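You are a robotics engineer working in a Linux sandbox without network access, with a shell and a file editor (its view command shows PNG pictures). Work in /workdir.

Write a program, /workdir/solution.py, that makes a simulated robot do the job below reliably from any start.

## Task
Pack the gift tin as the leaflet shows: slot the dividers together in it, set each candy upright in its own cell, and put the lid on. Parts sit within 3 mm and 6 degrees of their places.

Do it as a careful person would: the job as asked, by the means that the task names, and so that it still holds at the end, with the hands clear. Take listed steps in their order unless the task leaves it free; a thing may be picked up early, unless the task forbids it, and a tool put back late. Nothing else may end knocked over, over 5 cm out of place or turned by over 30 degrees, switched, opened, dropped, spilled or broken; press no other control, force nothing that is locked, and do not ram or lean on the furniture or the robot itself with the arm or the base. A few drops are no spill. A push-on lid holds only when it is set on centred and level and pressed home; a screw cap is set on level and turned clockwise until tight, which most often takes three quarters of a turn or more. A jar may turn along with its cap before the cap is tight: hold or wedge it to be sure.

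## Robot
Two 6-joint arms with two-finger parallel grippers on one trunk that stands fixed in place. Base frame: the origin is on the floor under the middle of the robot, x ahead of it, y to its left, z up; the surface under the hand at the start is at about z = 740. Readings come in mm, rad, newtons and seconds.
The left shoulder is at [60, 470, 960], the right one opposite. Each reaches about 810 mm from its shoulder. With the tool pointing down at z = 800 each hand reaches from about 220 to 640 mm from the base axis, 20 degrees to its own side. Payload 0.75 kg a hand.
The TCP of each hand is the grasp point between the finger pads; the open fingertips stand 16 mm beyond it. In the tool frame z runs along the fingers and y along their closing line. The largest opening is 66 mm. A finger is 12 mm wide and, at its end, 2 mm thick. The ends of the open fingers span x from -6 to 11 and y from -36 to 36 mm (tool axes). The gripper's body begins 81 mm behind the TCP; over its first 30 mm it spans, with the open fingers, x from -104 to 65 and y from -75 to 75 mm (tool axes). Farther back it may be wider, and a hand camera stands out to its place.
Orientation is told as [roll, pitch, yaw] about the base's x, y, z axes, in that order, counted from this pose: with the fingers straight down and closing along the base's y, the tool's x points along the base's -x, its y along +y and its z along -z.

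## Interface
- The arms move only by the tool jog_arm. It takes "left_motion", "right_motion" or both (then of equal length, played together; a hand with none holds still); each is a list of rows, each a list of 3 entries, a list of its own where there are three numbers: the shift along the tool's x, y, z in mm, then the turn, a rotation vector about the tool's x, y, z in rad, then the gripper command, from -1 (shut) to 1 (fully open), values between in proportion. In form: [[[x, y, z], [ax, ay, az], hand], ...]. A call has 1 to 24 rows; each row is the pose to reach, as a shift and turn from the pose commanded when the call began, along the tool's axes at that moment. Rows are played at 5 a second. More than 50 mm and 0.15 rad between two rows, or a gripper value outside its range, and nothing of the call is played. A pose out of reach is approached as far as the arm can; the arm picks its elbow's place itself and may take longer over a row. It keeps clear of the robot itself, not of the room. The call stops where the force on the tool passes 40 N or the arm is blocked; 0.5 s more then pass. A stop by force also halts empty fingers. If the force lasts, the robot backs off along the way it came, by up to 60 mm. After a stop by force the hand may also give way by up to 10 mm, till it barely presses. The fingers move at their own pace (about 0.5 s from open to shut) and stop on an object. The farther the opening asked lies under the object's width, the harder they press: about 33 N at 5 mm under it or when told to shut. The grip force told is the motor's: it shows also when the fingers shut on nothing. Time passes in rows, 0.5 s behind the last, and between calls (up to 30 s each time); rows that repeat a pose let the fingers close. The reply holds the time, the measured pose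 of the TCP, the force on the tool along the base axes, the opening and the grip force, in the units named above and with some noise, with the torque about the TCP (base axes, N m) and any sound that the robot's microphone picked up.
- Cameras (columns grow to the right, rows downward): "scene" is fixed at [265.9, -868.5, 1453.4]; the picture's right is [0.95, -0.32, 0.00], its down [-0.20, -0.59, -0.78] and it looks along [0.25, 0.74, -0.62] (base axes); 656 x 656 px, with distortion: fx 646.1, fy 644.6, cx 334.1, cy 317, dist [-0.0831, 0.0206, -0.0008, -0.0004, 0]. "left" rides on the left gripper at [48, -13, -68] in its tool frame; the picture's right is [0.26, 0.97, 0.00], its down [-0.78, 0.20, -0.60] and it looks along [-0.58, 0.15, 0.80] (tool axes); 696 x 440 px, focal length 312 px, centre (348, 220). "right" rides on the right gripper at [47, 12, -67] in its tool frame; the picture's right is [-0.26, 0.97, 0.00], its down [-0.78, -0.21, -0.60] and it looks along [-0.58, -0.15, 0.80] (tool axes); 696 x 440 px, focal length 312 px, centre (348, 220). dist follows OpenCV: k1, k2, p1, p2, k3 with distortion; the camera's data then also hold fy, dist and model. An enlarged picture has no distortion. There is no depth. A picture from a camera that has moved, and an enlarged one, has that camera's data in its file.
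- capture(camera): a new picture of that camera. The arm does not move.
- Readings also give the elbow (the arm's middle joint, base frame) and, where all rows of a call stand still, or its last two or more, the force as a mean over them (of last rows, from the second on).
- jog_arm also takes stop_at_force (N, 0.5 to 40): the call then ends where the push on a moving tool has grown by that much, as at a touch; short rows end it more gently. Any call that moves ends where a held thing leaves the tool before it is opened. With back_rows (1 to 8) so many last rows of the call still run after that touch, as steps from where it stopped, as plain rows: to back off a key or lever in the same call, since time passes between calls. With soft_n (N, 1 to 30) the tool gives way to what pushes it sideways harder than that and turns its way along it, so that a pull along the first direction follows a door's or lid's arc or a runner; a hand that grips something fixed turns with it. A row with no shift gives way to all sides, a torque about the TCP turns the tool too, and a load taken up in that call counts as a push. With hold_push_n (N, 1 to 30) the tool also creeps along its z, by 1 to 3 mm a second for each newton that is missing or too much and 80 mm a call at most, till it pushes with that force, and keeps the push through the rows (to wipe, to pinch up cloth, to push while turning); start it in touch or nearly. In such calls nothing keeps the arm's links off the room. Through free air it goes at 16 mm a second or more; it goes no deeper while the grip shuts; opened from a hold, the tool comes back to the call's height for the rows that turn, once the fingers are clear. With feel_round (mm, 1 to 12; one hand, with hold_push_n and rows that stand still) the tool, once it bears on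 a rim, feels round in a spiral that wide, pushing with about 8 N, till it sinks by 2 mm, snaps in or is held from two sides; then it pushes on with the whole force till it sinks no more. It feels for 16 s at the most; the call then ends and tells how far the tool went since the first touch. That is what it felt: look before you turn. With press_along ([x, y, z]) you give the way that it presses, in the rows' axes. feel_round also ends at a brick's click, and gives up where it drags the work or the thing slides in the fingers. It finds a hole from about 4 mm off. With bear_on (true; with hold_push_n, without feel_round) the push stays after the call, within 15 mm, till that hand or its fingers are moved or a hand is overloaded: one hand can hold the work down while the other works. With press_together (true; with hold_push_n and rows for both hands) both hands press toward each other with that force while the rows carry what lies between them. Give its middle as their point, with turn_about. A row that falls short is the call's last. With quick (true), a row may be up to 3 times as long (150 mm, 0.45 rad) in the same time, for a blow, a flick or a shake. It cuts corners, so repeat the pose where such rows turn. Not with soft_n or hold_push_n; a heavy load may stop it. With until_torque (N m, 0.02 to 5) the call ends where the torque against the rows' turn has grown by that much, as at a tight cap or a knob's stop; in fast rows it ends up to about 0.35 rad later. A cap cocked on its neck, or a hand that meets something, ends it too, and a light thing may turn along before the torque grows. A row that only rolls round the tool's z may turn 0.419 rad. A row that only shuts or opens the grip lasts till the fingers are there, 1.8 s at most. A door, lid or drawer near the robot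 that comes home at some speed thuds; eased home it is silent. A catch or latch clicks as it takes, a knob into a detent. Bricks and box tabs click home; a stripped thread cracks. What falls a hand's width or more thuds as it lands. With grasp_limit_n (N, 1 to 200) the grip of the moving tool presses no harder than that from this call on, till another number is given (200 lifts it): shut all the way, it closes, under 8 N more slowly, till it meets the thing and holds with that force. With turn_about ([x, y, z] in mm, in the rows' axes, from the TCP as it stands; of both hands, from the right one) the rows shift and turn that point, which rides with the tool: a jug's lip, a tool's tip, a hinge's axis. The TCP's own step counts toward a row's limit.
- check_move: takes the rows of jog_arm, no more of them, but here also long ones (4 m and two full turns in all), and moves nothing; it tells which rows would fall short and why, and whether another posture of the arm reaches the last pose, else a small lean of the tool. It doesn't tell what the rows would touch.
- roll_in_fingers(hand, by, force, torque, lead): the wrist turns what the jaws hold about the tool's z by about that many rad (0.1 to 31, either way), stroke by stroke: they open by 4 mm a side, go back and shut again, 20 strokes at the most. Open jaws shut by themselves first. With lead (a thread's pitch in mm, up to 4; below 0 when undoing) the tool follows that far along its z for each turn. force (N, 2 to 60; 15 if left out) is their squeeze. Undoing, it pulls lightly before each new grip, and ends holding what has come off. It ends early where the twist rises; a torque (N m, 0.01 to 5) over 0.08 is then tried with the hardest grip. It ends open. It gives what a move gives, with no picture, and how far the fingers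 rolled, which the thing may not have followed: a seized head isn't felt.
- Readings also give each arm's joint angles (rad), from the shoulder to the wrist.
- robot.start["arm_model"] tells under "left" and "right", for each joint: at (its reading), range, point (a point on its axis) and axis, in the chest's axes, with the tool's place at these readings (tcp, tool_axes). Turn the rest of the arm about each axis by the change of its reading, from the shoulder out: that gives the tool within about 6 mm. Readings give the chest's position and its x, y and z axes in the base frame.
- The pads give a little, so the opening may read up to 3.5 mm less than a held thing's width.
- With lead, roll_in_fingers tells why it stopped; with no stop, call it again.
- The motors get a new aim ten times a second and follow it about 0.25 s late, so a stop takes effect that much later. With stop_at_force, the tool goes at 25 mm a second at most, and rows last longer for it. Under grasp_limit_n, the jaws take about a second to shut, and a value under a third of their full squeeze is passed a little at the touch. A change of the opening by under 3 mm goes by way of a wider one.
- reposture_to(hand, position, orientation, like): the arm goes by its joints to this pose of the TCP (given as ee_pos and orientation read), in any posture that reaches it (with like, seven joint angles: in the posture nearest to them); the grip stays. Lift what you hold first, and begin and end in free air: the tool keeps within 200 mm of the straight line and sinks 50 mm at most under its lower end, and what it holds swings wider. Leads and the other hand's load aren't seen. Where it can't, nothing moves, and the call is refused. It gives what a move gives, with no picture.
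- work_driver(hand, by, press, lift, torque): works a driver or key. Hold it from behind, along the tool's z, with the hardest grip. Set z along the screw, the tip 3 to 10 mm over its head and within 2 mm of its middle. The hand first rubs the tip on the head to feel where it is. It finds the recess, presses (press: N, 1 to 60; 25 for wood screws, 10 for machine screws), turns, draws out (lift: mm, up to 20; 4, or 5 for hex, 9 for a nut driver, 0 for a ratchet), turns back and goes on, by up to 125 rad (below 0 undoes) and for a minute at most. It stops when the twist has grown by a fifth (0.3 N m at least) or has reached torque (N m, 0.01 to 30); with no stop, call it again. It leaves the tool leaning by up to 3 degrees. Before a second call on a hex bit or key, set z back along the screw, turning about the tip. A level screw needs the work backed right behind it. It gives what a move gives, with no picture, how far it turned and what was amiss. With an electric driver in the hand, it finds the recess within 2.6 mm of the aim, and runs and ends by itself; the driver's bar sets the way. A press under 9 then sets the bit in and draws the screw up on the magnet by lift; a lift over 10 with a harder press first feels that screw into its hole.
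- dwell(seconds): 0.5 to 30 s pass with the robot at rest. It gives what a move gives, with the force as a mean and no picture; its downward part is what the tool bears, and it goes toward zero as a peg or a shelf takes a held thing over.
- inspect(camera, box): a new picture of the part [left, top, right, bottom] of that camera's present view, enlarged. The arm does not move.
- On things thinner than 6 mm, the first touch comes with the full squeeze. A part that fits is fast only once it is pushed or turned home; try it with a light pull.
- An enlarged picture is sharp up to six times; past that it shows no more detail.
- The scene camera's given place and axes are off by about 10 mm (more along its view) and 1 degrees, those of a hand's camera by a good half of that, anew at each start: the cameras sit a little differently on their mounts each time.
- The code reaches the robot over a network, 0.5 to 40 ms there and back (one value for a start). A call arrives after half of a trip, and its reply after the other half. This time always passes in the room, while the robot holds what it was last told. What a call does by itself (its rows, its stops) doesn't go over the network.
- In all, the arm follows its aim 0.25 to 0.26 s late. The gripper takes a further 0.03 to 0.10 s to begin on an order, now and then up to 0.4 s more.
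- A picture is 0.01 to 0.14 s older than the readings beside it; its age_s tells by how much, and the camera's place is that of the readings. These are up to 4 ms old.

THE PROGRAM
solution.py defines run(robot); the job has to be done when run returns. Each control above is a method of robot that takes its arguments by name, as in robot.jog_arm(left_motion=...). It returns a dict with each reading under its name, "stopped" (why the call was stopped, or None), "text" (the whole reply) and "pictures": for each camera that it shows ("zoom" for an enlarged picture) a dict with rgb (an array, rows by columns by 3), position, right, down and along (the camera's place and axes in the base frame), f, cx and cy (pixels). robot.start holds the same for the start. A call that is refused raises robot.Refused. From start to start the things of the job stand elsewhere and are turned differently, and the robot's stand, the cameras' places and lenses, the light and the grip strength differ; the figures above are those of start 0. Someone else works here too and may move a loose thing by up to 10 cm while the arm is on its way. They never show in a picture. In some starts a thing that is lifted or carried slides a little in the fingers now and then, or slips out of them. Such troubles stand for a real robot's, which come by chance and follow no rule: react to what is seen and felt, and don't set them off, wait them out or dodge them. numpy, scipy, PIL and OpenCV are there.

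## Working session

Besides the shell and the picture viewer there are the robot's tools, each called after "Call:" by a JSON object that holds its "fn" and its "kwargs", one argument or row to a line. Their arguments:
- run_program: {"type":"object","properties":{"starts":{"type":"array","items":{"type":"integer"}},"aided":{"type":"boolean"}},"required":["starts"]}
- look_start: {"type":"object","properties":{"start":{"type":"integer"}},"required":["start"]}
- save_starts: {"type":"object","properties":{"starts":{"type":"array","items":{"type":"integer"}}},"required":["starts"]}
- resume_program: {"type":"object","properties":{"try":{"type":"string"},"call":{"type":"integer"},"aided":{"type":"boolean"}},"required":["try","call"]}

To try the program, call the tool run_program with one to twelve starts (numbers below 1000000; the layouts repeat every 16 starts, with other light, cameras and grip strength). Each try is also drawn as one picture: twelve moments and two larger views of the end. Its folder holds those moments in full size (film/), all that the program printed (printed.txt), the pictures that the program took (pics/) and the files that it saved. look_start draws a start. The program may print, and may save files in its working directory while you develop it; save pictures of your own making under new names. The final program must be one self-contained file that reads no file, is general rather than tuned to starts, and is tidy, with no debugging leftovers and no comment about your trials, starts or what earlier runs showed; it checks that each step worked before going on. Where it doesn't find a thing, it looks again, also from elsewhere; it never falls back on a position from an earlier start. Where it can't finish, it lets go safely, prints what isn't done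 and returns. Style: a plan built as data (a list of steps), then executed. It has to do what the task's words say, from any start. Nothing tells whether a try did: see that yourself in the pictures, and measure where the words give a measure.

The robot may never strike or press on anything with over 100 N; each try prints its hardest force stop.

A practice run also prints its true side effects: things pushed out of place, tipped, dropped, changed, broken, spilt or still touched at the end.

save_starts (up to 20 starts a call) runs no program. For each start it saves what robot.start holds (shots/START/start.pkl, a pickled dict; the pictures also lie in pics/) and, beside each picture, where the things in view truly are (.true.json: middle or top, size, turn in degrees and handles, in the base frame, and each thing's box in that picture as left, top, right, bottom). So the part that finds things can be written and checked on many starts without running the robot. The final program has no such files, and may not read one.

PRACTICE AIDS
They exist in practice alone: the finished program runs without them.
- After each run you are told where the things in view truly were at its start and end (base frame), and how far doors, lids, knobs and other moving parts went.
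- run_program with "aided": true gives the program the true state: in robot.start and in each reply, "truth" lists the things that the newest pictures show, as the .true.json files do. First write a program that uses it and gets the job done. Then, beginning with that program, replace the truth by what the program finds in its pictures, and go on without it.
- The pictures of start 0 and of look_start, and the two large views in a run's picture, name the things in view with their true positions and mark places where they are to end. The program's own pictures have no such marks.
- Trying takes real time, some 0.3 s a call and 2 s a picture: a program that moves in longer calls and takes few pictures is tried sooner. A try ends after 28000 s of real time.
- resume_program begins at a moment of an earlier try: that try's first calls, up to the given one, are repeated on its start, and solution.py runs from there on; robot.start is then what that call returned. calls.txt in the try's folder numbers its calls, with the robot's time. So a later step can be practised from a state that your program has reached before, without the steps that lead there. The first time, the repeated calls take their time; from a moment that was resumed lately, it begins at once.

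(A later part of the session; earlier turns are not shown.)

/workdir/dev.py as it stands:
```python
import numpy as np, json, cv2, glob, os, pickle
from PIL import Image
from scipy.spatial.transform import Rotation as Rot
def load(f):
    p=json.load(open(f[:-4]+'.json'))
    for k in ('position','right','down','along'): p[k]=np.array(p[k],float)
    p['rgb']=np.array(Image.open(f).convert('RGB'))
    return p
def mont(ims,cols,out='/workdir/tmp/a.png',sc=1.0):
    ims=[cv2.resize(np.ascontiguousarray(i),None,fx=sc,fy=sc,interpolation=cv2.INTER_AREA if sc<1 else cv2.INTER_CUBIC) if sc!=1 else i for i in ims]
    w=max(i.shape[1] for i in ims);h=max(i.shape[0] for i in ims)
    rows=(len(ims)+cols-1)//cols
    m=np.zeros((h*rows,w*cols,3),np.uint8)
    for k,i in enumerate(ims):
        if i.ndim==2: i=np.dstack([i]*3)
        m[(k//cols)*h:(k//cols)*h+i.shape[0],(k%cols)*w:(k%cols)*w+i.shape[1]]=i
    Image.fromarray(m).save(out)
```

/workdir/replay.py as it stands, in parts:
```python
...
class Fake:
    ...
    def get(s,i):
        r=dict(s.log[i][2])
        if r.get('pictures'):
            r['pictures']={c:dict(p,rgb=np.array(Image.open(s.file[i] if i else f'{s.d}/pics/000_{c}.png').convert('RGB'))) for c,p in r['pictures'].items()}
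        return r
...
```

Call:
{"fn": "run_program", "kwargs": {
  "starts": [68,86,89,90,91,92,93,94,95,96,97,99],
  "aided": true
}}

```text
start 68: the program ran to its end; ended at 5981 s after 3166 calls; force stops 0; side effects: none; picture: runs/038_start68/film.png
truly, at the start (base frame, mm): gift tin middle [554.0, 30.0, 761.0], turned -177.0 degrees; short divider middle [386.0, 363.0, 756.0], turned 14.0 degrees; long divider middle [396.0, 324.0, 756.0], turned 14.0 degrees; short divider middle [406.0, 285.0, 756.0], turned 14.0 degrees; long divider middle [416.0, 247.0, 756.0], turned 14.0 degrees; pecan praline middle [268.0, 36.0, 755.0], turned -114.0 degrees; divinity candy middle [385.0, -156.0, 759.0], turned 168.0 degrees; pecan chocolate middle [518.0, -383.0, 755.0], turned 81.0 degrees; pecan praline middle [357.0, -304.0, 759.0], turned -11.0 degrees; foil truffle middle [606.0, -116.0, 755.0], turned 112.0 degrees; pecan praline middle [364.0, -30.0, 755.0], turned 149.0 degrees; pecan chocolate middle [524.0, -319.0, 759.0], turned -134.0 degrees; divinity candy middle [481.0, -259.0, 759.0], turned -11.0 degrees; pecan praline middle [370.0, 44.0, 755.0], turned -80.0 degrees; window lid middle [641.0, 313.0, 759.0], turned 172.0 degrees; divider block middle [401.0, 305.0, 747.0], turned -76.0 degrees
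truly, at the end (base frame, mm): gift tin middle [355.0, 0.0, 761.0], turned -177.0 degrees; short divider middle [326.0, -2.0, 753.0], turned -87.0 degrees; long divider middle [357.0, -27.0, 753.0], turned -177.0 degrees; short divider middle [385.0, 2.0, 753.0], turned 94.0 degrees; long divider middle [354.0, 27.0, 753.0], turned 3.0 degrees; pecan praline middle [295.0, -4.0, 758.0], turned 0.0 degrees; divinity candy middle [385.0, -156.0, 759.0], turned 168.0 degrees; pecan chocolate middle [518.0, -383.0, 755.0], turned 81.0 degrees; pecan praline middle [413.0, 4.0, 758.0], turned -179.0 degrees; foil truffle middle [606.0, -116.0, 755.0], turned 112.0 degrees; pecan praline middle [285.0, 30.0, 778.0], turned -22.0 degrees; pecan chocolate middle [524.0, -319.0, 759.0], turned -134.0 degrees; divinity candy middle [481.0, -259.0, 759.0], turned -12.0 degrees; pecan praline middle [296.0, 53.0, 758.0], turned -175.0 degrees; window lid middle [641.0, 313.0, 759.0], turned 172.0 degrees; blue flavor card middle [381.0, 638.0, 766.0], turned -90.0 degrees
bring tin: the praline is not well in the fingers
pack praline -1 0: injected slip
pack praline 1 -1: no praline is in sight
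pack praline 1 -1: no praline is in sight
pack praline 1 -1: no praline is in sight
pack praline 1 -1: no praline is in sight
pack praline 1 -1: no praline is in sight
pack praline 1 -1: no praline is in sight
NOT DONE pack praline 1 -1
calls 3166 pics 1193 cpu 867

start 86: the program ran to its end; ended at 1931 s after 1278 calls; force stops 0; side effects: none; picture: runs/038_start86/film.png
truly, at the start (base frame, mm): gift tin middle [568.0, -16.0, 761.0], turned 3.0 degrees; short divider middle [358.0, 262.0, 756.0], turned 5.0 degrees; long divider middle [362.0, 222.0, 756.0], turned 5.0 degrees; short divider middle [366.0, 182.0, 756.0], turned 5.0 degrees; long divider middle [369.0, 142.0, 756.0], turned 5.0 degrees; pecan praline middle [569.0, -278.0, 759.0], turned 140.0 degrees; divinity candy middle [648.0, -179.0, 755.0], turned -144.0 degrees; pecan chocolate middle [399.0, -356.0, 759.0], turned -26.0 degrees; pecan praline middle [387.0, 51.0, 755.0], turned -113.0 degrees; foil truffle middle [640.0, -409.0, 755.0], turned 129.0 degrees; pecan praline middle [288.0, -200.0, 755.0], turned 109.0 degrees; pecan chocolate middle [340.0, -87.0, 755.0], turned 158.0 degrees; divinity candy middle [307.0, -373.0, 755.0], turned -144.0 degrees; pecan praline middle [567.0, -363.0, 759.0], turned 179.0 degrees; window lid middle [657.0, 317.0, 759.0], turned 35.0 degrees; divider block middle [364.0, 202.0, 747.0], turned -85.0 degrees
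truly, at the end (base frame, mm): gift tin middle [361.0, -4.0, 761.0], turned 4.0 degrees; short divider middle [331.0, -6.0, 753.0], turned -86.0 degrees; long divider middle [362.0, -31.0, 753.0], turned -176.0 degrees; short divider middle [390.0, -2.0, 753.0], turned 93.0 degrees; long divider middle [359.0, 23.0, 753.0], turned 4.0 degrees; pecan praline middle [302.0, -9.0, 758.0], turned -177.0 degrees; divinity candy middle [364.0, -58.0, 758.0], turned -177.0 degrees; pecan chocolate middle [416.0, 51.0, 758.0], turned 3.0 degrees; pecan praline middle [418.0, -2.0, 758.0], turned -178.0 degrees; foil truffle middle [361.0, -3.0, 758.0], turned -168.0 degrees; pecan praline middle [422.0, -55.0, 758.0], turned -177.0 degrees; pecan chocolate middle [306.0, -61.0, 758.0], turned -176.0 degrees; divinity candy middle [357.0, 49.0, 758.0], turned -176.0 degrees; pecan praline middle [299.0, 46.0, 758.0], turned 3.0 degrees; window lid middle [360.0, -4.0, 790.0], turned 4.0 degrees; blue flavor card middle [431.0, 588.0, 766.0], turned -90.0 degrees
bring tin: the chocolate is not where it was
pack praline 1 0: injected slip
pack chocolate 1 1: injected slip
calls 1278 pics 291 cpu 80

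start 89: the program ran to its end; ended at 1764 s after 1087 calls; force stops 0; side effects: none; picture: runs/038_start89/film.png
truly, at the start (base frame, mm): gift tin middle [478.0, -34.0, 761.0], turned -15.0 degrees; short divider middle [401.0, 264.0, 756.0], turned -6.0 degrees; long divider middle [396.0, 224.0, 756.0], turned -6.0 degrees; short divider middle [392.0, 184.0, 756.0], turned -6.0 degrees; long divider middle [388.0, 145.0, 756.0], turned -6.0 degrees; pecan praline middle [295.0, -105.0, 755.0], turned -149.0 degrees; divinity candy middle [311.0, 48.0, 755.0], turned 87.0 degrees; pecan chocolate middle [376.0, -227.0, 759.0], turned 126.0 degrees; pecan praline middle [415.0, -301.0, 759.0], turned 59.0 degrees; foil truffle middle [610.0, -256.0, 755.0], turned 159.0 degrees; pecan praline middle [656.0, -330.0, 755.0], turned -85.0 degrees; pecan chocolate middle [643.0, 44.0, 755.0], turned -66.0 degrees; divinity candy middle [504.0, -342.0, 759.0], turned -29.0 degrees; pecan praline middle [342.0, -352.0, 759.0], turned -52.0 degrees; window lid middle [627.0, 243.0, 759.0], turned 170.0 degrees; divider block middle [394.0, 204.0, 747.0], turned -96.0 degrees
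truly, at the end (base frame, mm): gift tin middle [353.0, 4.0, 761.0], turned -16.0 degrees; short divider middle [382.0, -5.0, 753.0], turned 74.0 degrees; long divider middle [361.0, 29.0, 753.0], turned 164.0 degrees; short divider middle [325.0, 11.0, 753.0], turned -106.0 degrees; long divider middle [346.0, -22.0, 753.0], turned 164.0 degrees; pecan praline middle [410.0, -12.0, 758.0], turned -16.0 degrees; divinity candy middle [486.0, -265.0, 759.0], turned 0.0 degrees; pecan praline middle [395.0, -63.0, 758.0], turned 163.0 degrees; foil truffle middle [610.0, -256.0, 755.0], turned 159.0 degrees; pecan praline middle [306.0, 74.0, 758.0], turned -16.0 degrees; pecan chocolate middle [643.0, 44.0, 755.0], turned -66.0 degrees; divinity candy middle [504.0, -342.0, 759.0], turned -29.0 degrees; pecan praline middle [297.0, 20.0, 758.0], turned -17.0 degrees; window lid middle [627.0, 243.0, 759.0], turned 170.0 degrees; blue flavor card middle [431.0, 588.0, 766.0], turned -90.0 degrees; sign post middle [433.0, 652.0, 788.0], turned -90.0 degrees
pack praline 1 -1: injected slip
pack praline 1 -1: the fingers met something on the way to the praline
pack praline 1 -1: the praline is not where it was
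pack praline 1 -1: the praline is not where it was
pack praline 1 -1: the praline is not where it was
pack praline 1 -1: the praline is not where it was
NOT DONE pack praline 1 -1
calls 1087 pics 300 cpu 82

start 90: the program ran to its end; ended at 2103 s after 1382 calls; force stops 0; side effects: none; picture: runs/038_start90/film.png
truly, at the start (base frame, mm): gift tin middle [594.0, 73.0, 761.0], turned -168.0 degrees; short divider middle [420.0, 399.0, 756.0], turned -5.0 degrees; long divider middle [417.0, 359.0, 756.0], turned -5.0 degrees; short divider middle [413.0, 319.0, 756.0], turned -5.0 degrees; long divider middle [409.0, 279.0, 756.0], turned -5.0 degrees; pecan praline middle [341.0, -247.0, 755.0], turned -172.0 degrees; divinity candy middle [539.0, -368.0, 755.0], turned -53.0 degrees; pecan chocolate middle [437.0, 43.0, 755.0], turned 165.0 degrees; pecan praline middle [651.0, -352.0, 755.0], turned -138.0 degrees; foil truffle middle [635.0, -93.0, 755.0], turned 101.0 degrees; pecan praline middle [284.0, -276.0, 755.0], turned -152.0 degrees; pecan chocolate middle [432.0, -277.0, 759.0], turned -96.0 degrees; divinity candy middle [466.0, -143.0, 759.0], turned -126.0 degrees; pecan praline middle [400.0, 135.0, 755.0], turned -40.0 degrees; window lid middle [734.0, 320.0, 759.0], turned -114.0 degrees; divider block middle [415.0, 339.0, 747.0], turned -95.0 degrees
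truly, at the end (base frame, mm): gift tin middle [352.0, 6.0, 761.0], turned -178.0 degrees; short divider middle [323.0, 5.0, 753.0], turned -88.0 degrees; long divider middle [353.0, -21.0, 753.0], turned -178.0 degrees; short divider middle [382.0, 6.0, 753.0], turned 92.0 degrees; long divider middle [351.0, 32.0, 753.0], turned 2.0 degrees; pecan praline middle [293.0, 4.0, 758.0], turned 2.0 degrees; divinity candy middle [350.0, 58.0, 758.0], turned 1.0 degrees; pecan chocolate middle [294.0, -50.0, 758.0], turned -178.0 degrees; pecan praline middle [410.0, 7.0, 758.0], turned -178.0 degrees; foil truffle middle [352.0, 5.0, 758.0], turned -135.0 degrees; pecan praline middle [291.0, 57.0, 758.0], turned -178.0 degrees; pecan chocolate middle [409.0, 60.0, 758.0], turned 3.0 degrees; divinity candy middle [352.0, -48.0, 758.0], turned 2.0 degrees; pecan praline middle [411.0, -46.0, 758.0], turned 2.0 degrees; window lid middle [351.0, 6.0, 790.0], turned -178.0 degrees; blue flavor card middle [431.0, 638.0, 766.0], turned -90.0 degrees
pack praline -1 1: injected slip
pack praline 1 -1: injected slip
calls 1382 pics 267 cpu 112

start 91: the program ran to its end; ended at 1740 s after 1213 calls; force stops 0; side effects: none; picture: runs/038_start91/film.png
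truly, at the start (base frame, mm): gift tin middle [511.0, 110.0, 761.0], turned -169.0 degrees; short divider middle [377.0, 378.0, 756.0], turned -10.0 degrees; long divider middle [371.0, 339.0, 756.0], turned -10.0 degrees; short divider middle [364.0, 299.0, 756.0], turned -10.0 degrees; long divider middle [357.0, 260.0, 756.0], turned -10.0 degrees; pecan praline middle [574.0, -178.0, 759.0], turned -106.0 degrees; divinity candy middle [475.0, -31.0, 755.0], turned -109.0 degrees; pecan chocolate middle [613.0, -329.0, 755.0], turned -26.0 degrees; pecan praline middle [364.0, 125.0, 755.0], turned -112.0 degrees; foil truffle middle [377.0, -240.0, 759.0], turned 131.0 degrees; pecan praline middle [406.0, -105.0, 759.0], turned -171.0 degrees; pecan chocolate middle [293.0, 39.0, 755.0], turned -132.0 degrees; divinity candy middle [541.0, -71.0, 759.0], turned -78.0 degrees; pecan praline middle [302.0, -218.0, 755.0], turned -44.0 degrees; window lid middle [643.0, 397.0, 759.0], turned -78.0 degrees; divider block middle [367.0, 319.0, 747.0], turned -100.0 degrees
truly, at the end (base frame, mm): gift tin middle [336.0, 49.0, 761.0], turned 180.0 degrees; short divider middle [306.0, 49.0, 753.0], turned 89.0 degrees; long divider middle [335.0, 22.0, 753.0], turned 0.0 degrees; short divider middle [364.0, 49.0, 753.0], turned 91.0 degrees; long divider middle [335.0, 76.0, 753.0], turned 0.0 degrees; pecan praline middle [394.0, -4.0, 758.0], turned -179.0 degrees; divinity candy middle [336.0, -4.0, 758.0], turned 0.0 degrees; pecan chocolate middle [279.0, -4.0, 758.0], turned -179.0 degrees; pecan praline middle [278.0, 50.0, 758.0], turned 0.0 degrees; foil truffle middle [336.0, 50.0, 758.0], turned 39.0 degrees; pecan praline middle [279.0, 103.0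, 758.0], turned -1.0 degrees; pecan chocolate middle [395.0, 101.0, 758.0], turned -2.0 degrees; divinity candy middle [336.0, 103.0, 758.0], turned 1.0 degrees; pecan praline middle [395.0, 50.0, 758.0], turned 180.0 degrees; window lid middle [336.0, 49.0, 790.0], turned -180.0 degrees; blue flavor card middle [431.0, 688.0, 766.0], turned -90.0 degrees
bring tin: injected slip
pack chocolate -1 -1: injected slip
calls 1213 pics 252 cpu 69

start 92: the program ran to its end; ended at 1834 s after 1231 calls; force stops 0; side effects: none; picture: runs/038_start92/film.png
truly, at the start (base frame, mm): gift tin middle [547.0, 133.0, 761.0], turned -86.0 degrees; short divider middle [418.0, 416.0, 756.0], turned -11.0 degrees; long divider middle [410.0, 377.0, 756.0], turned -11.0 degrees; short divider middle [402.0, 337.0, 756.0], turned -11.0 degrees; long divider middle [395.0, 298.0, 756.0], turned -11.0 degrees; pecan praline middle [297.0, -177.0, 755.0], turned 169.0 degrees; divinity candy middle [321.0, -98.0, 755.0], turned 2.0 degrees; pecan chocolate middle [352.0, 67.0, 755.0], turned 50.0 degrees; pecan praline middle [551.0, -7.0, 755.0], turned 16.0 degrees; foil truffle middle [658.0, -250.0, 755.0], turned -148.0 degrees; pecan praline middle [314.0, -30.0, 755.0], turned -95.0 degrees; pecan chocolate middle [416.0, 81.0, 755.0], turned 165.0 degrees; divinity candy middle [316.0, -308.0, 755.0], turned 141.0 degrees; pecan praline middle [442.0, -142.0, 759.0], turned -130.0 degrees; window lid middle [689.0, 352.0, 759.0], turned 91.0 degrees; candy tray middle [475.0, -170.0, 744.0], turned -90.0 degrees
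truly, at the end (base frame, mm): gift tin middle [344.0, 46.0, 761.0], turned -86.0 degrees; short divider middle [346.0, 17.0, 753.0], turned -176.0 degrees; long divider middle [371.0, 48.0, 753.0], turned 94.0 degrees; short divider middle [342.0, 76.0, 753.0], turned -176.0 degrees; long divider middle [318.0, 45.0, 753.0], turned 94.0 degrees; pecan praline middle [341.0, 105.0, 758.0], turned 93.0 degrees; divinity candy middle [291.0, 43.0, 758.0], turned -86.0 degrees; pecan chocolate middle [287.0, 101.0, 758.0], turned -86.0 degrees; pecan praline middle [394.0, 109.0, 758.0], turned 93.0 degrees; foil truffle middle [343.0, 47.0, 758.0], turned -147.0 degrees; pecan praline middle [349.0, -10.0, 758.0], turned -85.0 degrees; pecan chocolate middle [401.0, -7.0, 758.0], turned 97.0 degrees; divinity candy middle [397.0, 49.0, 758.0], turned -85.0 degrees; pecan praline middle [295.0, -15.0, 758.0], turned 94.0 degrees; window lid middle [344.0, 46.0, 790.0], turned 94.0 degrees; divider block middle [406.0, 357.0, 747.0], turned -101.0 degrees
bring tin: injected slip
pack chocolate -1 -1: injected slip
pack truffle 0 0: the fingers met something on the way to the truffle
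calls 1231 pics 275 cpu 73

start 93: the program ran to its end; ended at 1615 s after 1100 calls; force stops 0; side effects: none; picture: runs/038_start93/film.png
truly, at the start (base frame, mm): gift tin middle [415.0, 40.0, 761.0], turned -136.0 degrees; short divider middle [390.0, 330.0, 756.0], turned -2.0 degrees; long divider middle [389.0, 290.0, 756.0], turned -2.0 degrees; short divider middle [387.0, 250.0, 756.0], turned -2.0 degrees; long divider middle [386.0, 210.0, 756.0], turned -2.0 degrees; pecan praline middle [292.0, -255.0, 755.0], turned -29.0 degrees; divinity candy middle [657.0, -193.0, 755.0], turned 66.0 degrees; pecan chocolate middle [621.0, -79.0, 755.0], turned 102.0 degrees; pecan praline middle [479.0, -423.0, 755.0], turned 32.0 degrees; foil truffle middle [655.0, -296.0, 755.0], turned 57.0 degrees; pecan praline middle [296.0, -123.0, 755.0], turned -41.0 degrees; pecan chocolate middle [541.0, -197.0, 759.0], turned 71.0 degrees; divinity candy middle [386.0, -428.0, 755.0], turned 48.0 degrees; pecan praline middle [660.0, -359.0, 755.0], turned -72.0 degrees; window lid middle [655.0, 314.0, 759.0], turned 59.0 degrees; candy tray middle [477.0, -260.0, 744.0], turned -91.0 degrees
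truly, at the end (base frame, mm): gift tin middle [353.0, 3.0, 761.0], turned -105.0 degrees; short divider middle [346.0, -25.0, 753.0], turned -15.0 degrees; long divider middle [379.0, -4.0, 753.0], turned 75.0 degrees; short divider middle [361.0, 32.0, 753.0], turned 165.0 degrees; long divider middle [328.0, 10.0, 753.0], turned 75.0 degrees; pecan praline middle [420.0, 45.0, 758.0], turned 74.0 degrees; divinity candy middle [405.0, -12.0, 758.0], turned 75.0 degrees; pecan chocolate middle [389.0, -67.0, 758.0], turned -105.0 degrees; pecan praline middle [286.0, -40.0, 758.0], turned -105.0 degrees; foil truffle middle [353.0, 4.0, 758.0], turned -175.0 degrees; pecan praline middle [338.0, -54.0, 758.0], turned 76.0 degrees; pecan chocolate middle [317.0, 74.0, 758.0], turned -104.0 degrees; divinity candy middle [301.0, 18.0, 758.0], turned -105.0 degrees; pecan praline middle [370.0, 59.0, 758.0], turned -105.0 degrees; window lid middle [353.0, 2.0, 790.0], turned 75.0 degrees; blue flavor card middle [431.0, 588.0, 766.0], turned -90.0 degrees
pack praline -1 0: injected slip
pack divinity 0 1: injected slip
calls 1100 pics 241 cpu 65

start 94: the program ran to its end; ended at 2411 s after 1595 calls; force stops 0; side effects: none; picture: runs/038_start94/film.png
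truly, at the start (base frame, mm): gift tin middle [615.0, 142.0, 761.0], turned -89.0 degrees; short divider middle [356.0, 304.0, 756.0], turned 18.0 degrees; long divider middle [368.0, 266.0, 756.0], turned 18.0 degrees; short divider middle [381.0, 228.0, 756.0], turned 18.0 degrees; long divider middle [394.0, 190.0, 756.0], turned 18.0 degrees; pecan praline middle [328.0, -205.0, 755.0], turned -4.0 degrees; divinity candy middle [412.0, 53.0, 755.0], turned 82.0 degrees; pecan chocolate middle [679.0, -317.0, 755.0], turned -37.0 degrees; pecan praline middle [496.0, -301.0, 759.0], turned 13.0 degrees; foil truffle middle [383.0, -30.0, 755.0], turned -30.0 degrees; pecan praline middle [546.0, -374.0, 755.0], turned 117.0 degrees; pecan chocolate middle [615.0, -9.0, 755.0], turned 72.0 degrees; divinity candy middle [489.0, -174.0, 759.0], turned -1.0 degrees; pecan praline middle [286.0, -70.0, 755.0], turned 84.0 degrees; window lid middle [601.0, 393.0, 759.0], turned 88.0 degrees; divider block middle [375.0, 247.0, 747.0], turned -72.0 degrees
truly, at the end (base frame, mm): gift tin middle [352.0, -1.0, 761.0], turned -88.0 degrees; short divider middle [353.0, -31.0, 753.0], turned -178.0 degrees; long divider middle [379.0, -1.0, 753.0], turned 91.0 degrees; short divider middle [352.0, 28.0, 753.0], turned -178.0 degrees; long divider middle [326.0, -2.0, 753.0], turned 92.0 degrees; pecan praline middle [404.0, 60.0, 758.0], turned -89.0 degrees; divinity candy middle [405.0, -1.0, 758.0], turned -88.0 degrees; pecan chocolate middle [298.0, 55.0, 758.0], turned -88.0 degrees; pecan praline middle [355.0, -59.0, 758.0], turned -88.0 degrees; foil truffle middle [352.0, -1.0, 758.0], turned 118.0 degrees; pecan praline middle [300.0, -60.0, 758.0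], turned 91.0 degrees; pecan chocolate middle [407.0, -57.0, 758.0], turned -87.0 degrees; divinity candy middle [299.0, -2.0, 758.0], turned -88.0 degrees; pecan praline middle [351.0, 58.0, 758.0], turned -89.0 degrees; window lid middle [358.0, 1.0, 801.0], turned 84.0 degrees; blue flavor card middle [431.0, 638.0, 766.0], turned -90.0 degrees
pack chocolate 1 1: injected slip
pack chocolate 1 1: injected slip
close: the left arm stopped: stopped in row 1 (left hand): the held thing left the tool; the commanded pose is now the measured one
close: the lid is not well in the fingers
close: the left arm stopped: stopped in row 14 (left hand): the held thing left the tool; the commanded pose is now the measured one
close: the lid is not where it was
close: the lid is not where it was
close: the lid is not where it was
NOT DONE close
calls 1595 pics 426 cpu 117

start 95: the program ran to its end; ended at 1610 s after 1067 calls; force stops 0; side effects: none; picture: runs/038_start95/film.png
truly, at the start (base frame, mm): gift tin middle [487.0, 121.0, 761.0], turned 0.0 degrees; short divider middle [374.0, 432.0, 756.0], turned -9.0 degrees; long divider middle [367.0, 393.0, 756.0], turned -9.0 degrees; short divider middle [361.0, 353.0, 756.0], turned -9.0 degrees; long divider middle [354.0, 314.0, 756.0], turned -9.0 degrees; pecan praline middle [295.0, -174.0, 755.0], turned -59.0 degrees; divinity candy middle [622.0, -196.0, 755.0], turned 90.0 degrees; pecan chocolate middle [522.0, -105.0, 759.0], turned 136.0 degrees; pecan praline middle [610.0, -325.0, 755.0], turned 44.0 degrees; foil truffle middle [287.0, -13.0, 755.0], turned 42.0 degrees; pecan praline middle [372.0, -322.0, 755.0], turned -162.0 degrees; pecan chocolate middle [305.0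, 109.0, 755.0], turned -177.0 degrees; divinity candy middle [637.0, 119.0, 755.0], turned 69.0 degrees; pecan praline middle [627.0, 49.0, 755.0], turned -21.0 degrees; window lid middle [647.0, 397.0, 759.0], turned -9.0 degrees; divider block middle [364.0, 373.0, 747.0], turned -99.0 degrees
truly, at the end (base frame, mm): gift tin middle [348.0, 48.0, 761.0], turned -1.0 degrees; short divider middle [318.0, 49.0, 753.0], turned 89.0 degrees; long divider middle [347.0, 21.0, 753.0], turned -1.0 degrees; short divider middle [377.0, 48.0, 753.0], turned 88.0 degrees; long divider middle [349.0, 75.0, 753.0], turned -1.0 degrees; pecan praline middle [289.0, 50.0, 758.0], turned 178.0 degrees; divinity candy middle [348.0, 101.0, 758.0], turned 177.0 degrees; pecan chocolate middle [288.0, -4.0, 758.0], turned -1.0 degrees; pecan praline middle [291.0, 103.0, 758.0], turned 178.0 degrees; foil truffle middle [348.0, 49.0, 758.0], turned -52.0 degrees; pecan praline middle [407.0, 47.0, 758.0], turned 178.0 degrees; pecan chocolate middle [408.0, 99.0, 758.0], turned 0.0 degrees; divinity candy middle [346.0, -3.0, 758.0], turned 178.0 degrees; pecan praline middle [405.0, -7.0, 758.0], turned -3.0 degrees; window lid middle [349.0, 49.0, 790.0], turned 179.0 degrees; divider block middle [364.0, 373.0, 747.0], turned -99.0 degrees
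pack praline 1 0: injected slip
calls 1067 pics 207 cpu 57

start 96: the program ran to its end; ended at 1611 s after 1140 calls; force stops 0; side effects: none; picture: runs/038_start96/film.png
truly, at the start (base frame, mm): gift tin middle [433.0, -62.0, 761.0], turned -175.0 degrees; short divider middle [373.0, 235.0, 756.0], turned 26.0 degrees; long divider middle [391.0, 199.0, 756.0], turned 26.0 degrees; short divider middle [409.0, 163.0, 756.0], turned 26.0 degrees; long divider middle [427.0, 127.0, 756.0], turned 26.0 degrees; pecan praline middle [280.0, -129.0, 755.0], turned 19.0 degrees; divinity candy middle [620.0, -111.0, 755.0], turned 171.0 degrees; pecan chocolate middle [330.0, -190.0, 755.0], turned 9.0 degrees; pecan praline middle [623.0, -277.0, 755.0], turned 93.0 degrees; foil truffle middle [613.0, -176.0, 755.0], turned 64.0 degrees; pecan praline middle [405.0, -375.0, 759.0], turned -55.0 degrees; pecan chocolate middle [668.0, -411.0, 755.0], turned 76.0 degrees; divinity candy middle [313.0, -318.0, 755.0], turned -92.0 degrees; pecan praline middle [696.0, -480.0, 755.0], turned 6.0 degrees; window lid middle [630.0, 202.0, 759.0], turned -90.0 degrees; divider block middle [400.0, 181.0, 747.0], turned -64.0 degrees
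truly, at the end (base frame, mm): gift tin middle [343.0, -36.0, 761.0], turned -175.0 degrees; short divider middle [315.0, -39.0, 753.0], turned -85.0 degrees; long divider middle [346.0, -63.0, 753.0], turned -175.0 degrees; short divider middle [373.0, -34.0, 753.0], turned 95.0 degrees; long divider middle [341.0, -10.0, 753.0], turned -175.0 degrees; pecan praline middle [281.0, 12.0, 758.0], turned 4.0 degrees; divinity candy middle [348.0, -90.0, 758.0], turned -175.0 degrees; pecan chocolate middle [398.0, 22.0, 758.0], turned 5.0 degrees; pecan praline middle [401.0, -32.0, 758.0], turned 4.0 degrees; foil truffle middle [344.0, -36.0, 758.0], turned 154.0 degrees; pecan praline middle [285.0, -41.0, 758.0], turned -175.0 degrees; pecan chocolate middle [290.0, -93.0, 758.0], turned 7.0 degrees; divinity candy middle [339.0, 17.0, 758.0], turned -175.0 degrees; pecan praline middle [405.0, -84.0, 758.0], turned 2.0 degrees; window lid middle [344.0, -36.0, 790.0], turned -176.0 degrees; sign post middle [433.0, 552.0, 788.0], turned -90.0 degrees
pack praline -1 0: injected slip
pack divinity 0 -1: injected slip
calls 1140 pics 240 cpu 60

start 97: the program ran to its end; ended at 5212 s after 2722 calls; force stops 0; side effects: none; picture: runs/038_start97/film.png
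truly, at the start (base frame, mm): gift tin middle [548.0, -97.0, 761.0], turned 2.0 degrees; short divider middle [389.0, 190.0, 756.0], turned 1.0 degrees; long divider middle [389.0, 150.0, 756.0], turned 1.0 degrees; short divider middle [390.0, 110.0, 756.0], turned 1.0 degrees; long divider middle [390.0, 70.0, 756.0], turned 1.0 degrees; pecan praline middle [410.0, -527.0, 755.0], turned -57.0 degrees; divinity candy middle [651.0, -259.0, 755.0], turned -4.0 degrees; pecan chocolate middle [305.0, -311.0, 755.0], turned 38.0 degrees; pecan praline middle [300.0, -238.0, 755.0], turned 129.0 degrees; foil truffle middle [587.0, -224.0, 755.0], turned 85.0 degrees; pecan praline middle [344.0, -40.0, 755.0], turned 148.0 degrees; pecan chocolate middle [517.0, -324.0, 759.0], turned -121.0 degrees; divinity candy middle [435.0, -317.0, 759.0], turned 166.0 degrees; pecan praline middle [529.0, -447.0, 759.0], turned -48.0 degrees; window lid middle [664.0, 194.0, 759.0], turned 143.0 degrees; candy tray middle [475.0, -370.0, 744.0], turned -90.0 degrees
truly, at the end (base frame, mm): gift tin middle [346.0, -47.0, 761.0], turned 1.0 degrees; short divider middle [376.0, -46.0, 753.0], turned 92.0 degrees; long divider middle [346.0, -20.0, 753.0], turned 1.0 degrees; short divider middle [317.0, -48.0, 753.0], turned -88.0 degrees; long divider middle [347.0, -74.0, 753.0], turned 1.0 degrees; pecan praline middle [406.0, -47.0, 758.0], turned -2.0 degrees; divinity candy middle [651.0, -259.0, 755.0], turned -4.0 degrees; pecan chocolate middle [290.0, -180.0, 755.0], turned 1.0 degrees; pecan praline middle [288.0, -48.0, 758.0], turned -178.0 degrees; foil truffle middle [587.0, -224.0, 755.0], turned 85.0 degrees; pecan praline middle [407.0, -98.0, 758.0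], turned -179.0 degrees; pecan chocolate middle [289.0, -100.0, 758.0], turned -176.0 degrees; divinity candy middle [435.0, -317.0, 759.0], turned 166.0 degrees; pecan praline middle [286.0, 5.0, 758.0], turned -178.0 degrees; window lid middle [664.0, 194.0, 759.0], turned 143.0 degrees; sign post middle [433.0, 552.0, 788.0], turned -90.0 degrees
pack praline -1 0: injected slip
pack chocolate -1 -1: injected slip
pack chocolate -1 -1: no chocolate is in sight
pack chocolate -1 -1: no chocolate is in sight
pack chocolate -1 -1: no chocolate is in sight
pack chocolate -1 -1: no chocolate is in sight
pack chocolate -1 -1: no chocolate is in sight
NOT DONE pack chocolate -1 -1
calls 2722 pics 999 cpu 708

start 99: the program ran to its end; ended at 1737 s after 1190 calls; force stops 0; side effects: none; picture: runs/038_start99/film.png
truly, at the start (base frame, mm): gift tin middle [532.0, 3.0, 761.0], turned 137.0 degrees; short divider middle [390.0, 320.0, 756.0], turned -14.0 degrees; long divider middle [380.0, 281.0, 756.0], turned -14.0 degrees; short divider middle [371.0, 243.0, 756.0], turned -14.0 degrees; long divider middle [361.0, 204.0, 756.0], turned -14.0 degrees; pecan praline middle [352.0, 70.0, 755.0], turned -96.0 degrees; divinity candy middle [646.0, -228.0, 755.0], turned 29.0 degrees; pecan chocolate middle [374.0, -225.0, 759.0], turned -55.0 degrees; pecan praline middle [296.0, -206.0, 755.0], turned 108.0 degrees; foil truffle middle [454.0, -322.0, 759.0], turned 141.0 degrees; pecan praline middle [566.0, -244.0, 759.0], turned 85.0 degrees; pecan chocolate middle [296.0, 21.0, 755.0], turned -3.0 degrees; divinity candy middle [327.0, -93.0, 755.0], turned 164.0 degrees; pecan praline middle [665.0, -342.0, 755.0], turned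 -45.0 degrees; window lid middle [675.0, 287.0, 759.0], turned 122.0 degrees; candy tray middle [469.0, -304.0, 744.0], turned -90.0 degrees
truly, at the end (base frame, mm): gift tin middle [359.0, 8.0, 761.0], turned 106.0 degrees; short divider middle [368.0, -21.0, 753.0], turned -165.0 degrees; long divider middle [385.0, 15.0, 753.0], turned -74.0 degrees; short divider middle [351.0, 36.0, 753.0], turned -165.0 degrees; long divider middle [334.0, 0.0, 753.0], turned -74.0 degrees; pecan praline middle [324.0, -63.0, 758.0], turned -74.0 degrees; divinity candy middle [410.0, 21.0, 758.0], turned 105.0 degrees; pecan chocolate middle [291.0, 48.0, 758.0], turned -73.0 degrees; pecan praline middle [342.0, 63.0, 758.0], turned 105.0 degrees; foil truffle middle [359.0, 7.0, 758.0], turned -171.0 degrees; pecan praline middle [375.0, -50.0, 758.0], turned 107.0 degrees; pecan chocolate middle [425.0, -34.0, 758.0], turned 107.0 degrees; divinity candy middle [308.0, -7.0, 758.0], turned 106.0 degrees; pecan praline middle [394.0, 78.0, 758.0], turned -74.0 degrees; window lid middle [359.0, 8.0, 790.0], turned 107.0 degrees; blue flavor card middle [431.0, 588.0, 766.0], turned -90.0 degrees
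bring tin: injected slip
pack chocolate 1 1: the chocolate is not where it was
pack divinity 0 1: injected slip
calls 1190 pics 278 cpu 75
```

```bash
cd /workdir; ls runs | tail -13 | head -2; echo '--- 94'; grep -v '~' runs/038_start94/notes.txt | sed -n '/== close/,$p' | grep -v 'rack\|calib\|confirm\|toppled\|stock' | cut -c1-190 | head -50
```

```text
037_start88
038_start68
--- 94
[1067] == close
[1067] transfer left lid [614. 384.] -> [359.33  -6.86] lean 5 [-1.04  0.85  1.08  0.11  1.19 -0.31]
[1071]    fit lid 206 0.95 [ 0.96 -2.75 -0.08  0.3  -0.32 -0.96]
[1081]    gripped lid 24.7 [ 0.38 -0.48 -0.37  0.45  0.54 -0.22] [-1.27  0.69  0.01]
[1083]    fit held 68 0.86 [-0.12 -0.36  1.07  0.22 -0.17 -0.07]
[1084] TROUBLE the left arm stopped: stopped in row 1 (left hand): the held thing left the tool; the commanded pose is now the measured one
[1084] TROUBLE! Trouble('the left arm stopped: stopped in row 1 (left hand): the held thing left the tool; the commanded pose is now the measured one') False
[1155] transfer left lid [614. 384.] -> [360.96  -5.36] lean 10 [-1.02  0.79  1.21  0.06  1.03  0.07]
[1159]    fit lid 210 0.93 [ 0.95 -1.49  0.12  0.2  -0.34  0.54]
[1168]    gripped lid 0.1 [ 0.79 -1.48 -0.28  0.05  0.19 -0.32] [ 0.7  -0.85  2.11]
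[1168] TROUBLE! Trouble('the lid is not well in the fingers') False
[1239] transfer left lid [662. 356.] -> [360.63  -5.75] lean 20 [-1.11  0.74  1.33  0.39  0.9  -0.9 ]
[1243]    fit lid 210 0.91 [ 2.48 -3.55  0.17  0.29 -0.3   1.73]
[1252]    gripped lid 24.8 [ 1.9  -0.47 -0.47 -0.31  0.44 -0.3 ] [-0.09 -0.27  0.13]
[1254]    fit held 69 0.88 [ 0.38  0.26  1.26  0.07  0.02 -0.06]
[1257]    fit tin 106 1.0 [-0.97  0.53  0.68  0.19  0.05  0.1 ]
[1259]    fit held 52 0.58 [ 0.17  3.5  -5.86  6.97  0.13 -0.01]
[1260]    fit tin 22 0.48 [ 0.58 -0.06  0.28  0.01 -0.   -0.13]
[1260]    hover [-0.  0.  0.  0.  0.  0.]
[1277]    lid trimmed [ 0.39  0.25 14.96  0.1  -0.03 -0.36] 0.2
[1277] TRUE wind[0 0](1.0 1.0 z63 y-7 t1)
[1279]    lid touch [ 0.92 -0.41 13.03  0.03 -0.17 -0.5 ] 5.9
[1279] TRUE wind[0 0](1.0 1.0 z61 y-7 t0)
[1281]    lid wiggled [-0.69 -1.39 12.59 -0.24  0.36 -0.24] 7.1
[1281] TRUE wind[0 0](-1.0 0.0 z61 y-7 t0)
[1282]    fit held 41 0.44 [ 0.91  5.07 -1.36  6.44 -1.01  0.  ]
[1282]    lid seen [-0.69 -1.39 12.59 -0.24  0.36 -0.24] 7.1
[1282] TRUE wind[0 0](-1.0 0.0 z61 y-7 t0)
[1282] TROUBLE the lid rests on the rim
[1284]    fit held 45 0.47 [ 1.55  4.83 -3.56  6.34 -2.6  -0.17]
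[1286]    fit tin 71 0.93 [-0.34  0.34  0.79  0.21  0.13 -0.1 ]
[1288]    fit held 49 0.53 [ 0.6   4.27 -1.5   7.04 -1.73  0.12]
[1289]    fit tin 23 0.44 [ 0.74 -0.03  0.28  0.    0.   -0.09]
[1289]    hover [ 0. -0.  0.  0.  0.  0.]
[1302]    lid trimmed [-0.01  0.59 15.04  0.26  0.07  0.25] 2.0
[1302] TRUE wind[0 0](0.0 1.0 z63 y-6 t1)
[1306]    lid touch [-1.13 -0.92 13.08 -0.05  0.34 -0.06] 6.2
[1306] TRUE wind[0 0](-1.0 0.0 z61 y-7 t0)
[1309]    lid wiggled [-1.22 -1.23 12.94 -0.23  0.43  0.07] 7.8
[1309] TRUE wind[0 0](-1.0 0.0 z61 y-7 t0)
[1310]    fit held 40 0.39 [ 1.07  5.13 -1.07  6.26 -1.21  0.11]
[1310]    lid seen [-1.22 -1.23 12.94 -0.23  0.43  0.07] 7.8
[1310] TRUE wind[0 0](-1.0 0.0 z61 y-7 t0)
[1310] TROUBLE the lid rests on the rim
[1312]    fit held 38 0.37 [ 1.2   5.18 -1.44  6.28 -1.4   0.4 ]
[1314]    fit tin 64 1.0 [-0.33 -0.12  0.15  0.2  -0.15  0.21]
[1316]    fit held 39 0.38 [ 0.92  5.12 -0.96  6.23 -1.3   0.32]
[1317]    fit tin 57 0.9 [ 0.23 -0.47  1.02 -0.07 -0.01 -0.04]
[1317]    hover [ 0.23 -0.46  0.87 -0.28  0.14 -0.04]
[1329]    lid trimmed [-0.35 -1.71 13.64  0.03  0.47  0.23] -1.1
```

```bash
cd /workdir && for s in 89 97 68; do echo "--- $s"; grep -v '~' runs/038_start$s/notes.txt | tac | sed '/INJECT [a-z]* from/q' | tac | grep -v 'rack\|calib' | cut -c1-170 | head -22; done
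```

```text
--- 89
[616] INJECT praline from [311.12  77.71 803.99] in tin frame [ 63.82 -54.9   64.3 ]
[616] TROUBLE injected slip
[616] TROUBLE! Trouble('injected slip') False
[688]    confirm divinity [ 493.05 -259.74] divinity 1.0 [ 492.86 -259.42]
[690]    confirm divinity [ 511.64 -336.78] divinity 1.0 [ 511.27 -336.4 ]
[693]    confirm truffle [ 617.76 -250.22] truffle 0.98 [ 615.88 -249.86]
[695]    confirm chocolate [ 382.54 -220.92] chocolate 1.0 [ 380.29 -220.77]
[700]    confirm praline [310.91  79.98] praline 1.0 [310.76  81.26]
[703]    confirm chocolate [646.42  52.74] chocolate 1.0 [646.09  51.79]
[703]    stock divi[ 493 -259] divi[ 511 -336] truf[ 616 -250] choc[ 380 -221] pral[311  81] choc[646  52] 
[703] transfer right praline [310.76  81.26] -> [ 430. -300.] lean -20 [0.28 0.61 1.75 0.33 1.   0.85]
[708]    fit praline 60 1.0 [ 0.75 -2.8  -0.   -0.    0.   -0.22]
[717] TROUBLE! Trouble('the fingers met something on the way to the praline') False
[788]    confirm divinity [ 493.21 -259.26] divinity 1.0 [ 493.29 -258.96]
[790]    confirm divinity [ 511.84 -336.36] divinity 1.0 [ 511.37 -336.  ]
[793]    confirm truffle [ 618.   -249.62] truffle 0.98 [ 615.45 -249.42]
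[795]    confirm chocolate [ 381.93 -220.67] chocolate 1.0 [ 380.31 -220.74]
[800]    confirm praline [310.69  80.17] praline 1.0 [310.51  81.92]
[803]    confirm chocolate [645.76  52.95] chocolate 1.0 [645.67  51.8 ]
[803]    stock divi[ 493 -259] divi[ 511 -336] truf[ 615 -249] choc[ 380 -221] pral[311  82] choc[646  52] 
[803] transfer right praline [310.51  81.92] -> [ 430. -300.] lean 40 [ 0.15  0.76  1.59  0.55  1.29 -2.5 ]
[808]    fit praline 22 0.37 [ 22.8    4.99   0.    -0.    -0.   -34.27]
--- 97
[801] INJECT chocolate from [ 293.94 -136.54  825.56] in tin frame [56.85 87.9  85.41]
[801] TROUBLE injected slip
[801] TROUBLE! Trouble('injected slip') False
[870]    confirm truffle [ 591.48 -224.81] truffle 0.98 [ 590.02 -222.62]
[872]    confirm divinity [ 655.22 -258.74] divinity 1.0 [ 653.78 -258.79]
[874]    confirm divinity [ 439.38 -317.5 ] divinity 1.0 [ 437.8  -317.88]
[876]    confirm chocolate [ 295.5 -179. ] divinity 0.02 [ 290.85 -173.98]
[876]    toppled 0.6 False
[878]    confirm chocolate [ 228. -290.] divinity 0.0 [ 230.12 -281.51]
[878]    toppled 0.6 False
[880]    confirm chocolate [ 226.5 -206. ] chocolate 0.32 [ 230.81 -214.03]
[880]    toppled 0.6 False
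[882]    confirm chocolate [234.  -69.5] chocolate 0.18 [249.78 -63.78]
[882]    toppled 0.6 False
[886]    confirm chocolate [231.  275.5] divinity 0.0 [224.53 270.66]
[886]    toppled 0.6 False
[888]    confirm chocolate [760.5 205. ] truffle 0.33 [745.08 209.4 ]
[888]    toppled 0.6 False
[891]    confirm chocolate [553.5 197.5] truffle 0.27 [563.09 188.55]
[891]    toppled 0.6 False
[893]    confirm chocolate [336.  131.5] praline 0.05 [315.44 136.7 ]
[893]    toppled 0.6 False
--- 68
[709] INJECT praline from [267.96  25.33 843.02] in tin frame [-88.75  31.55 104.08]
[709] TROUBLE injected slip
[709] TROUBLE! Trouble('injected slip') False
[779]    confirm chocolate [ 525.48 -322.97] chocolate 0.97 [ 523.77 -322.13]
[781]    confirm divinity [ 481.45 -260.74] divinity 1.0 [ 480.86 -261.29]
[783]    confirm chocolate [ 518.47 -385.53] chocolate 0.95 [ 517.44 -386.13]
[786]    confirm truffle [ 608.23 -121.4 ] truffle 0.95 [ 604.92 -119.88]
[788]    confirm praline [ 432.98 -296.22] praline 1.0 [ 429.04 -297.71]
[790]    confirm divinity [ 385.74 -157.29] divinity 1.0 [ 383.39 -159.72]
[792]    confirm praline [ 357.43 -306.82] praline 1.0 [ 353.69 -307.96]
[796]    confirm praline [544.5 262. ] truffle 0.3 [557.06 254.56]
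[796]    toppled 0.6 False
[800]    confirm praline [342.  -99.5] divinity 0.18 [352.69 -91.73]
[800]    toppled 0.6 False
[802]    confirm praline [429. -98.] divinity 0.37 [441.27 -76.28]
[802]    toppled 0.6 False
[806]    confirm praline [397.5 377.5] praline 0.0 [414.47 375.38]
[806]    toppled 0.6 False
[808]    confirm praline [726. 367.] truffle 0.23 [724.77 357.79]
[808]    toppled 0.6 False
[810]    confirm praline [351. 292.] praline 0.0 [364.79 284.58]
[810]    toppled 0.6 False
```

```bash
cd /workdir && grep -v '~' runs/038_start94/notes.txt | awk -F'[][]' '$2>=1330' | grep 'TROUBLE\|transfer\|fit lid\|put' | cut -c1-150 | head -24; python - <<'EOF'
import sys; sys.path.insert(0,'/workdir')
from dev import mont
from replay import Fake
import numpy as np,pickle
from PIL import Image
ims=[]
for run,calls in (('038_start97',[876]),('038_start94',[1083,1254,1259])):
    f=Fake('/workdir/runs/'+run)
    for c in calls: ims.append(np.array(Image.open(f.file[c]).convert('RGB').resize((696,440))))
    if '97' in run: print([t for t in f.log[876][2]['truth'] if 'choc' in t['name']])
    else:
        for c in (1071,1083,1159,1243,1254,1257,1259): print(c,[(t['centre'],t['yaw'],t.get('tilt')) for t in f.log[c][2]['truth'] if 'lid' in t['name']])
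mont(ims,2)
EOF
```

```text
[1338] TROUBLE the lid rests on the rim
[1343] TROUBLE the left arm stopped: stopped in row 14 (left hand): the held thing left the tool; the commanded pose is now the measured one
[1343] TROUBLE! Trouble('the left arm stopped: stopped in row 14 (left hand): the held thing left the tool; the commanded pose is now the measured one
[1415] transfer right lid [370.   4.] -> [387.17 -17.54] lean 15 [ 0.95  0.72  1.35  0.04  0.82 -0.22]
[1417]    fit lid 29 0.13 [ -5.8  -10.87  -0.12  -0.08   0.01   4.22]
[1417] TROUBLE! Trouble('the lid is not where it was') False
[1502] transfer right lid [366.  -4.] -> [387.17 -17.54] lean 15 [ 1.06  0.85  1.09 -0.29  1.15  1.42]
[1504]    fit lid 23 0.1 [20.23  1.6   0.33 -0.04  0.08  6.34]
[1504] TROUBLE! Trouble('the lid is not where it was') False
[1589] transfer right lid [370.   4.] -> [387.17 -17.54] lean 15 [ 0.95  0.72  1.35  0.04  0.82 -0.22]
[1591]    fit lid 24 0.11 [ -5.27 -10.98  -0.18  -0.01  -0.01   4.37]
[1591] TROUBLE! Trouble('the lid is not where it was') False
[{'name': 'pecan chocolate', 'centre': [290.0, -180.0, 755.0], 'size': [35.0, 35.0, 30.0], 'yaw': 1.0, 'tilt': 180, 'foot_top_z': [740.0, 770.0]}, {'name': 'pecan chocolate', 'centre': [289.0, -100.0, 758.0], 'size': [35.0, 35.0, 30.0], 'yaw': -176.0, 'tilt': 0, 'foot_top_z': [743.0, 772.0]}]
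1071 [([601.0, 393.0, 759.0], 88.0, 0)]
1083 [([599.0, 393.0, 781.0], 88.0, 1)]
1159 [([601.0, 393.0, 759.0], 85.0, 0)]
1243 [([650.0, 366.0, 759.0], 86.0, 0)]
1254 [([648.0, 366.0, 781.0], 87.0, 0)]
1257 [([236.0, 36.0, 887.0], 86.0, 0)]
1259 [([349.0, 0.0, 819.0], 84.0, 0)]
```

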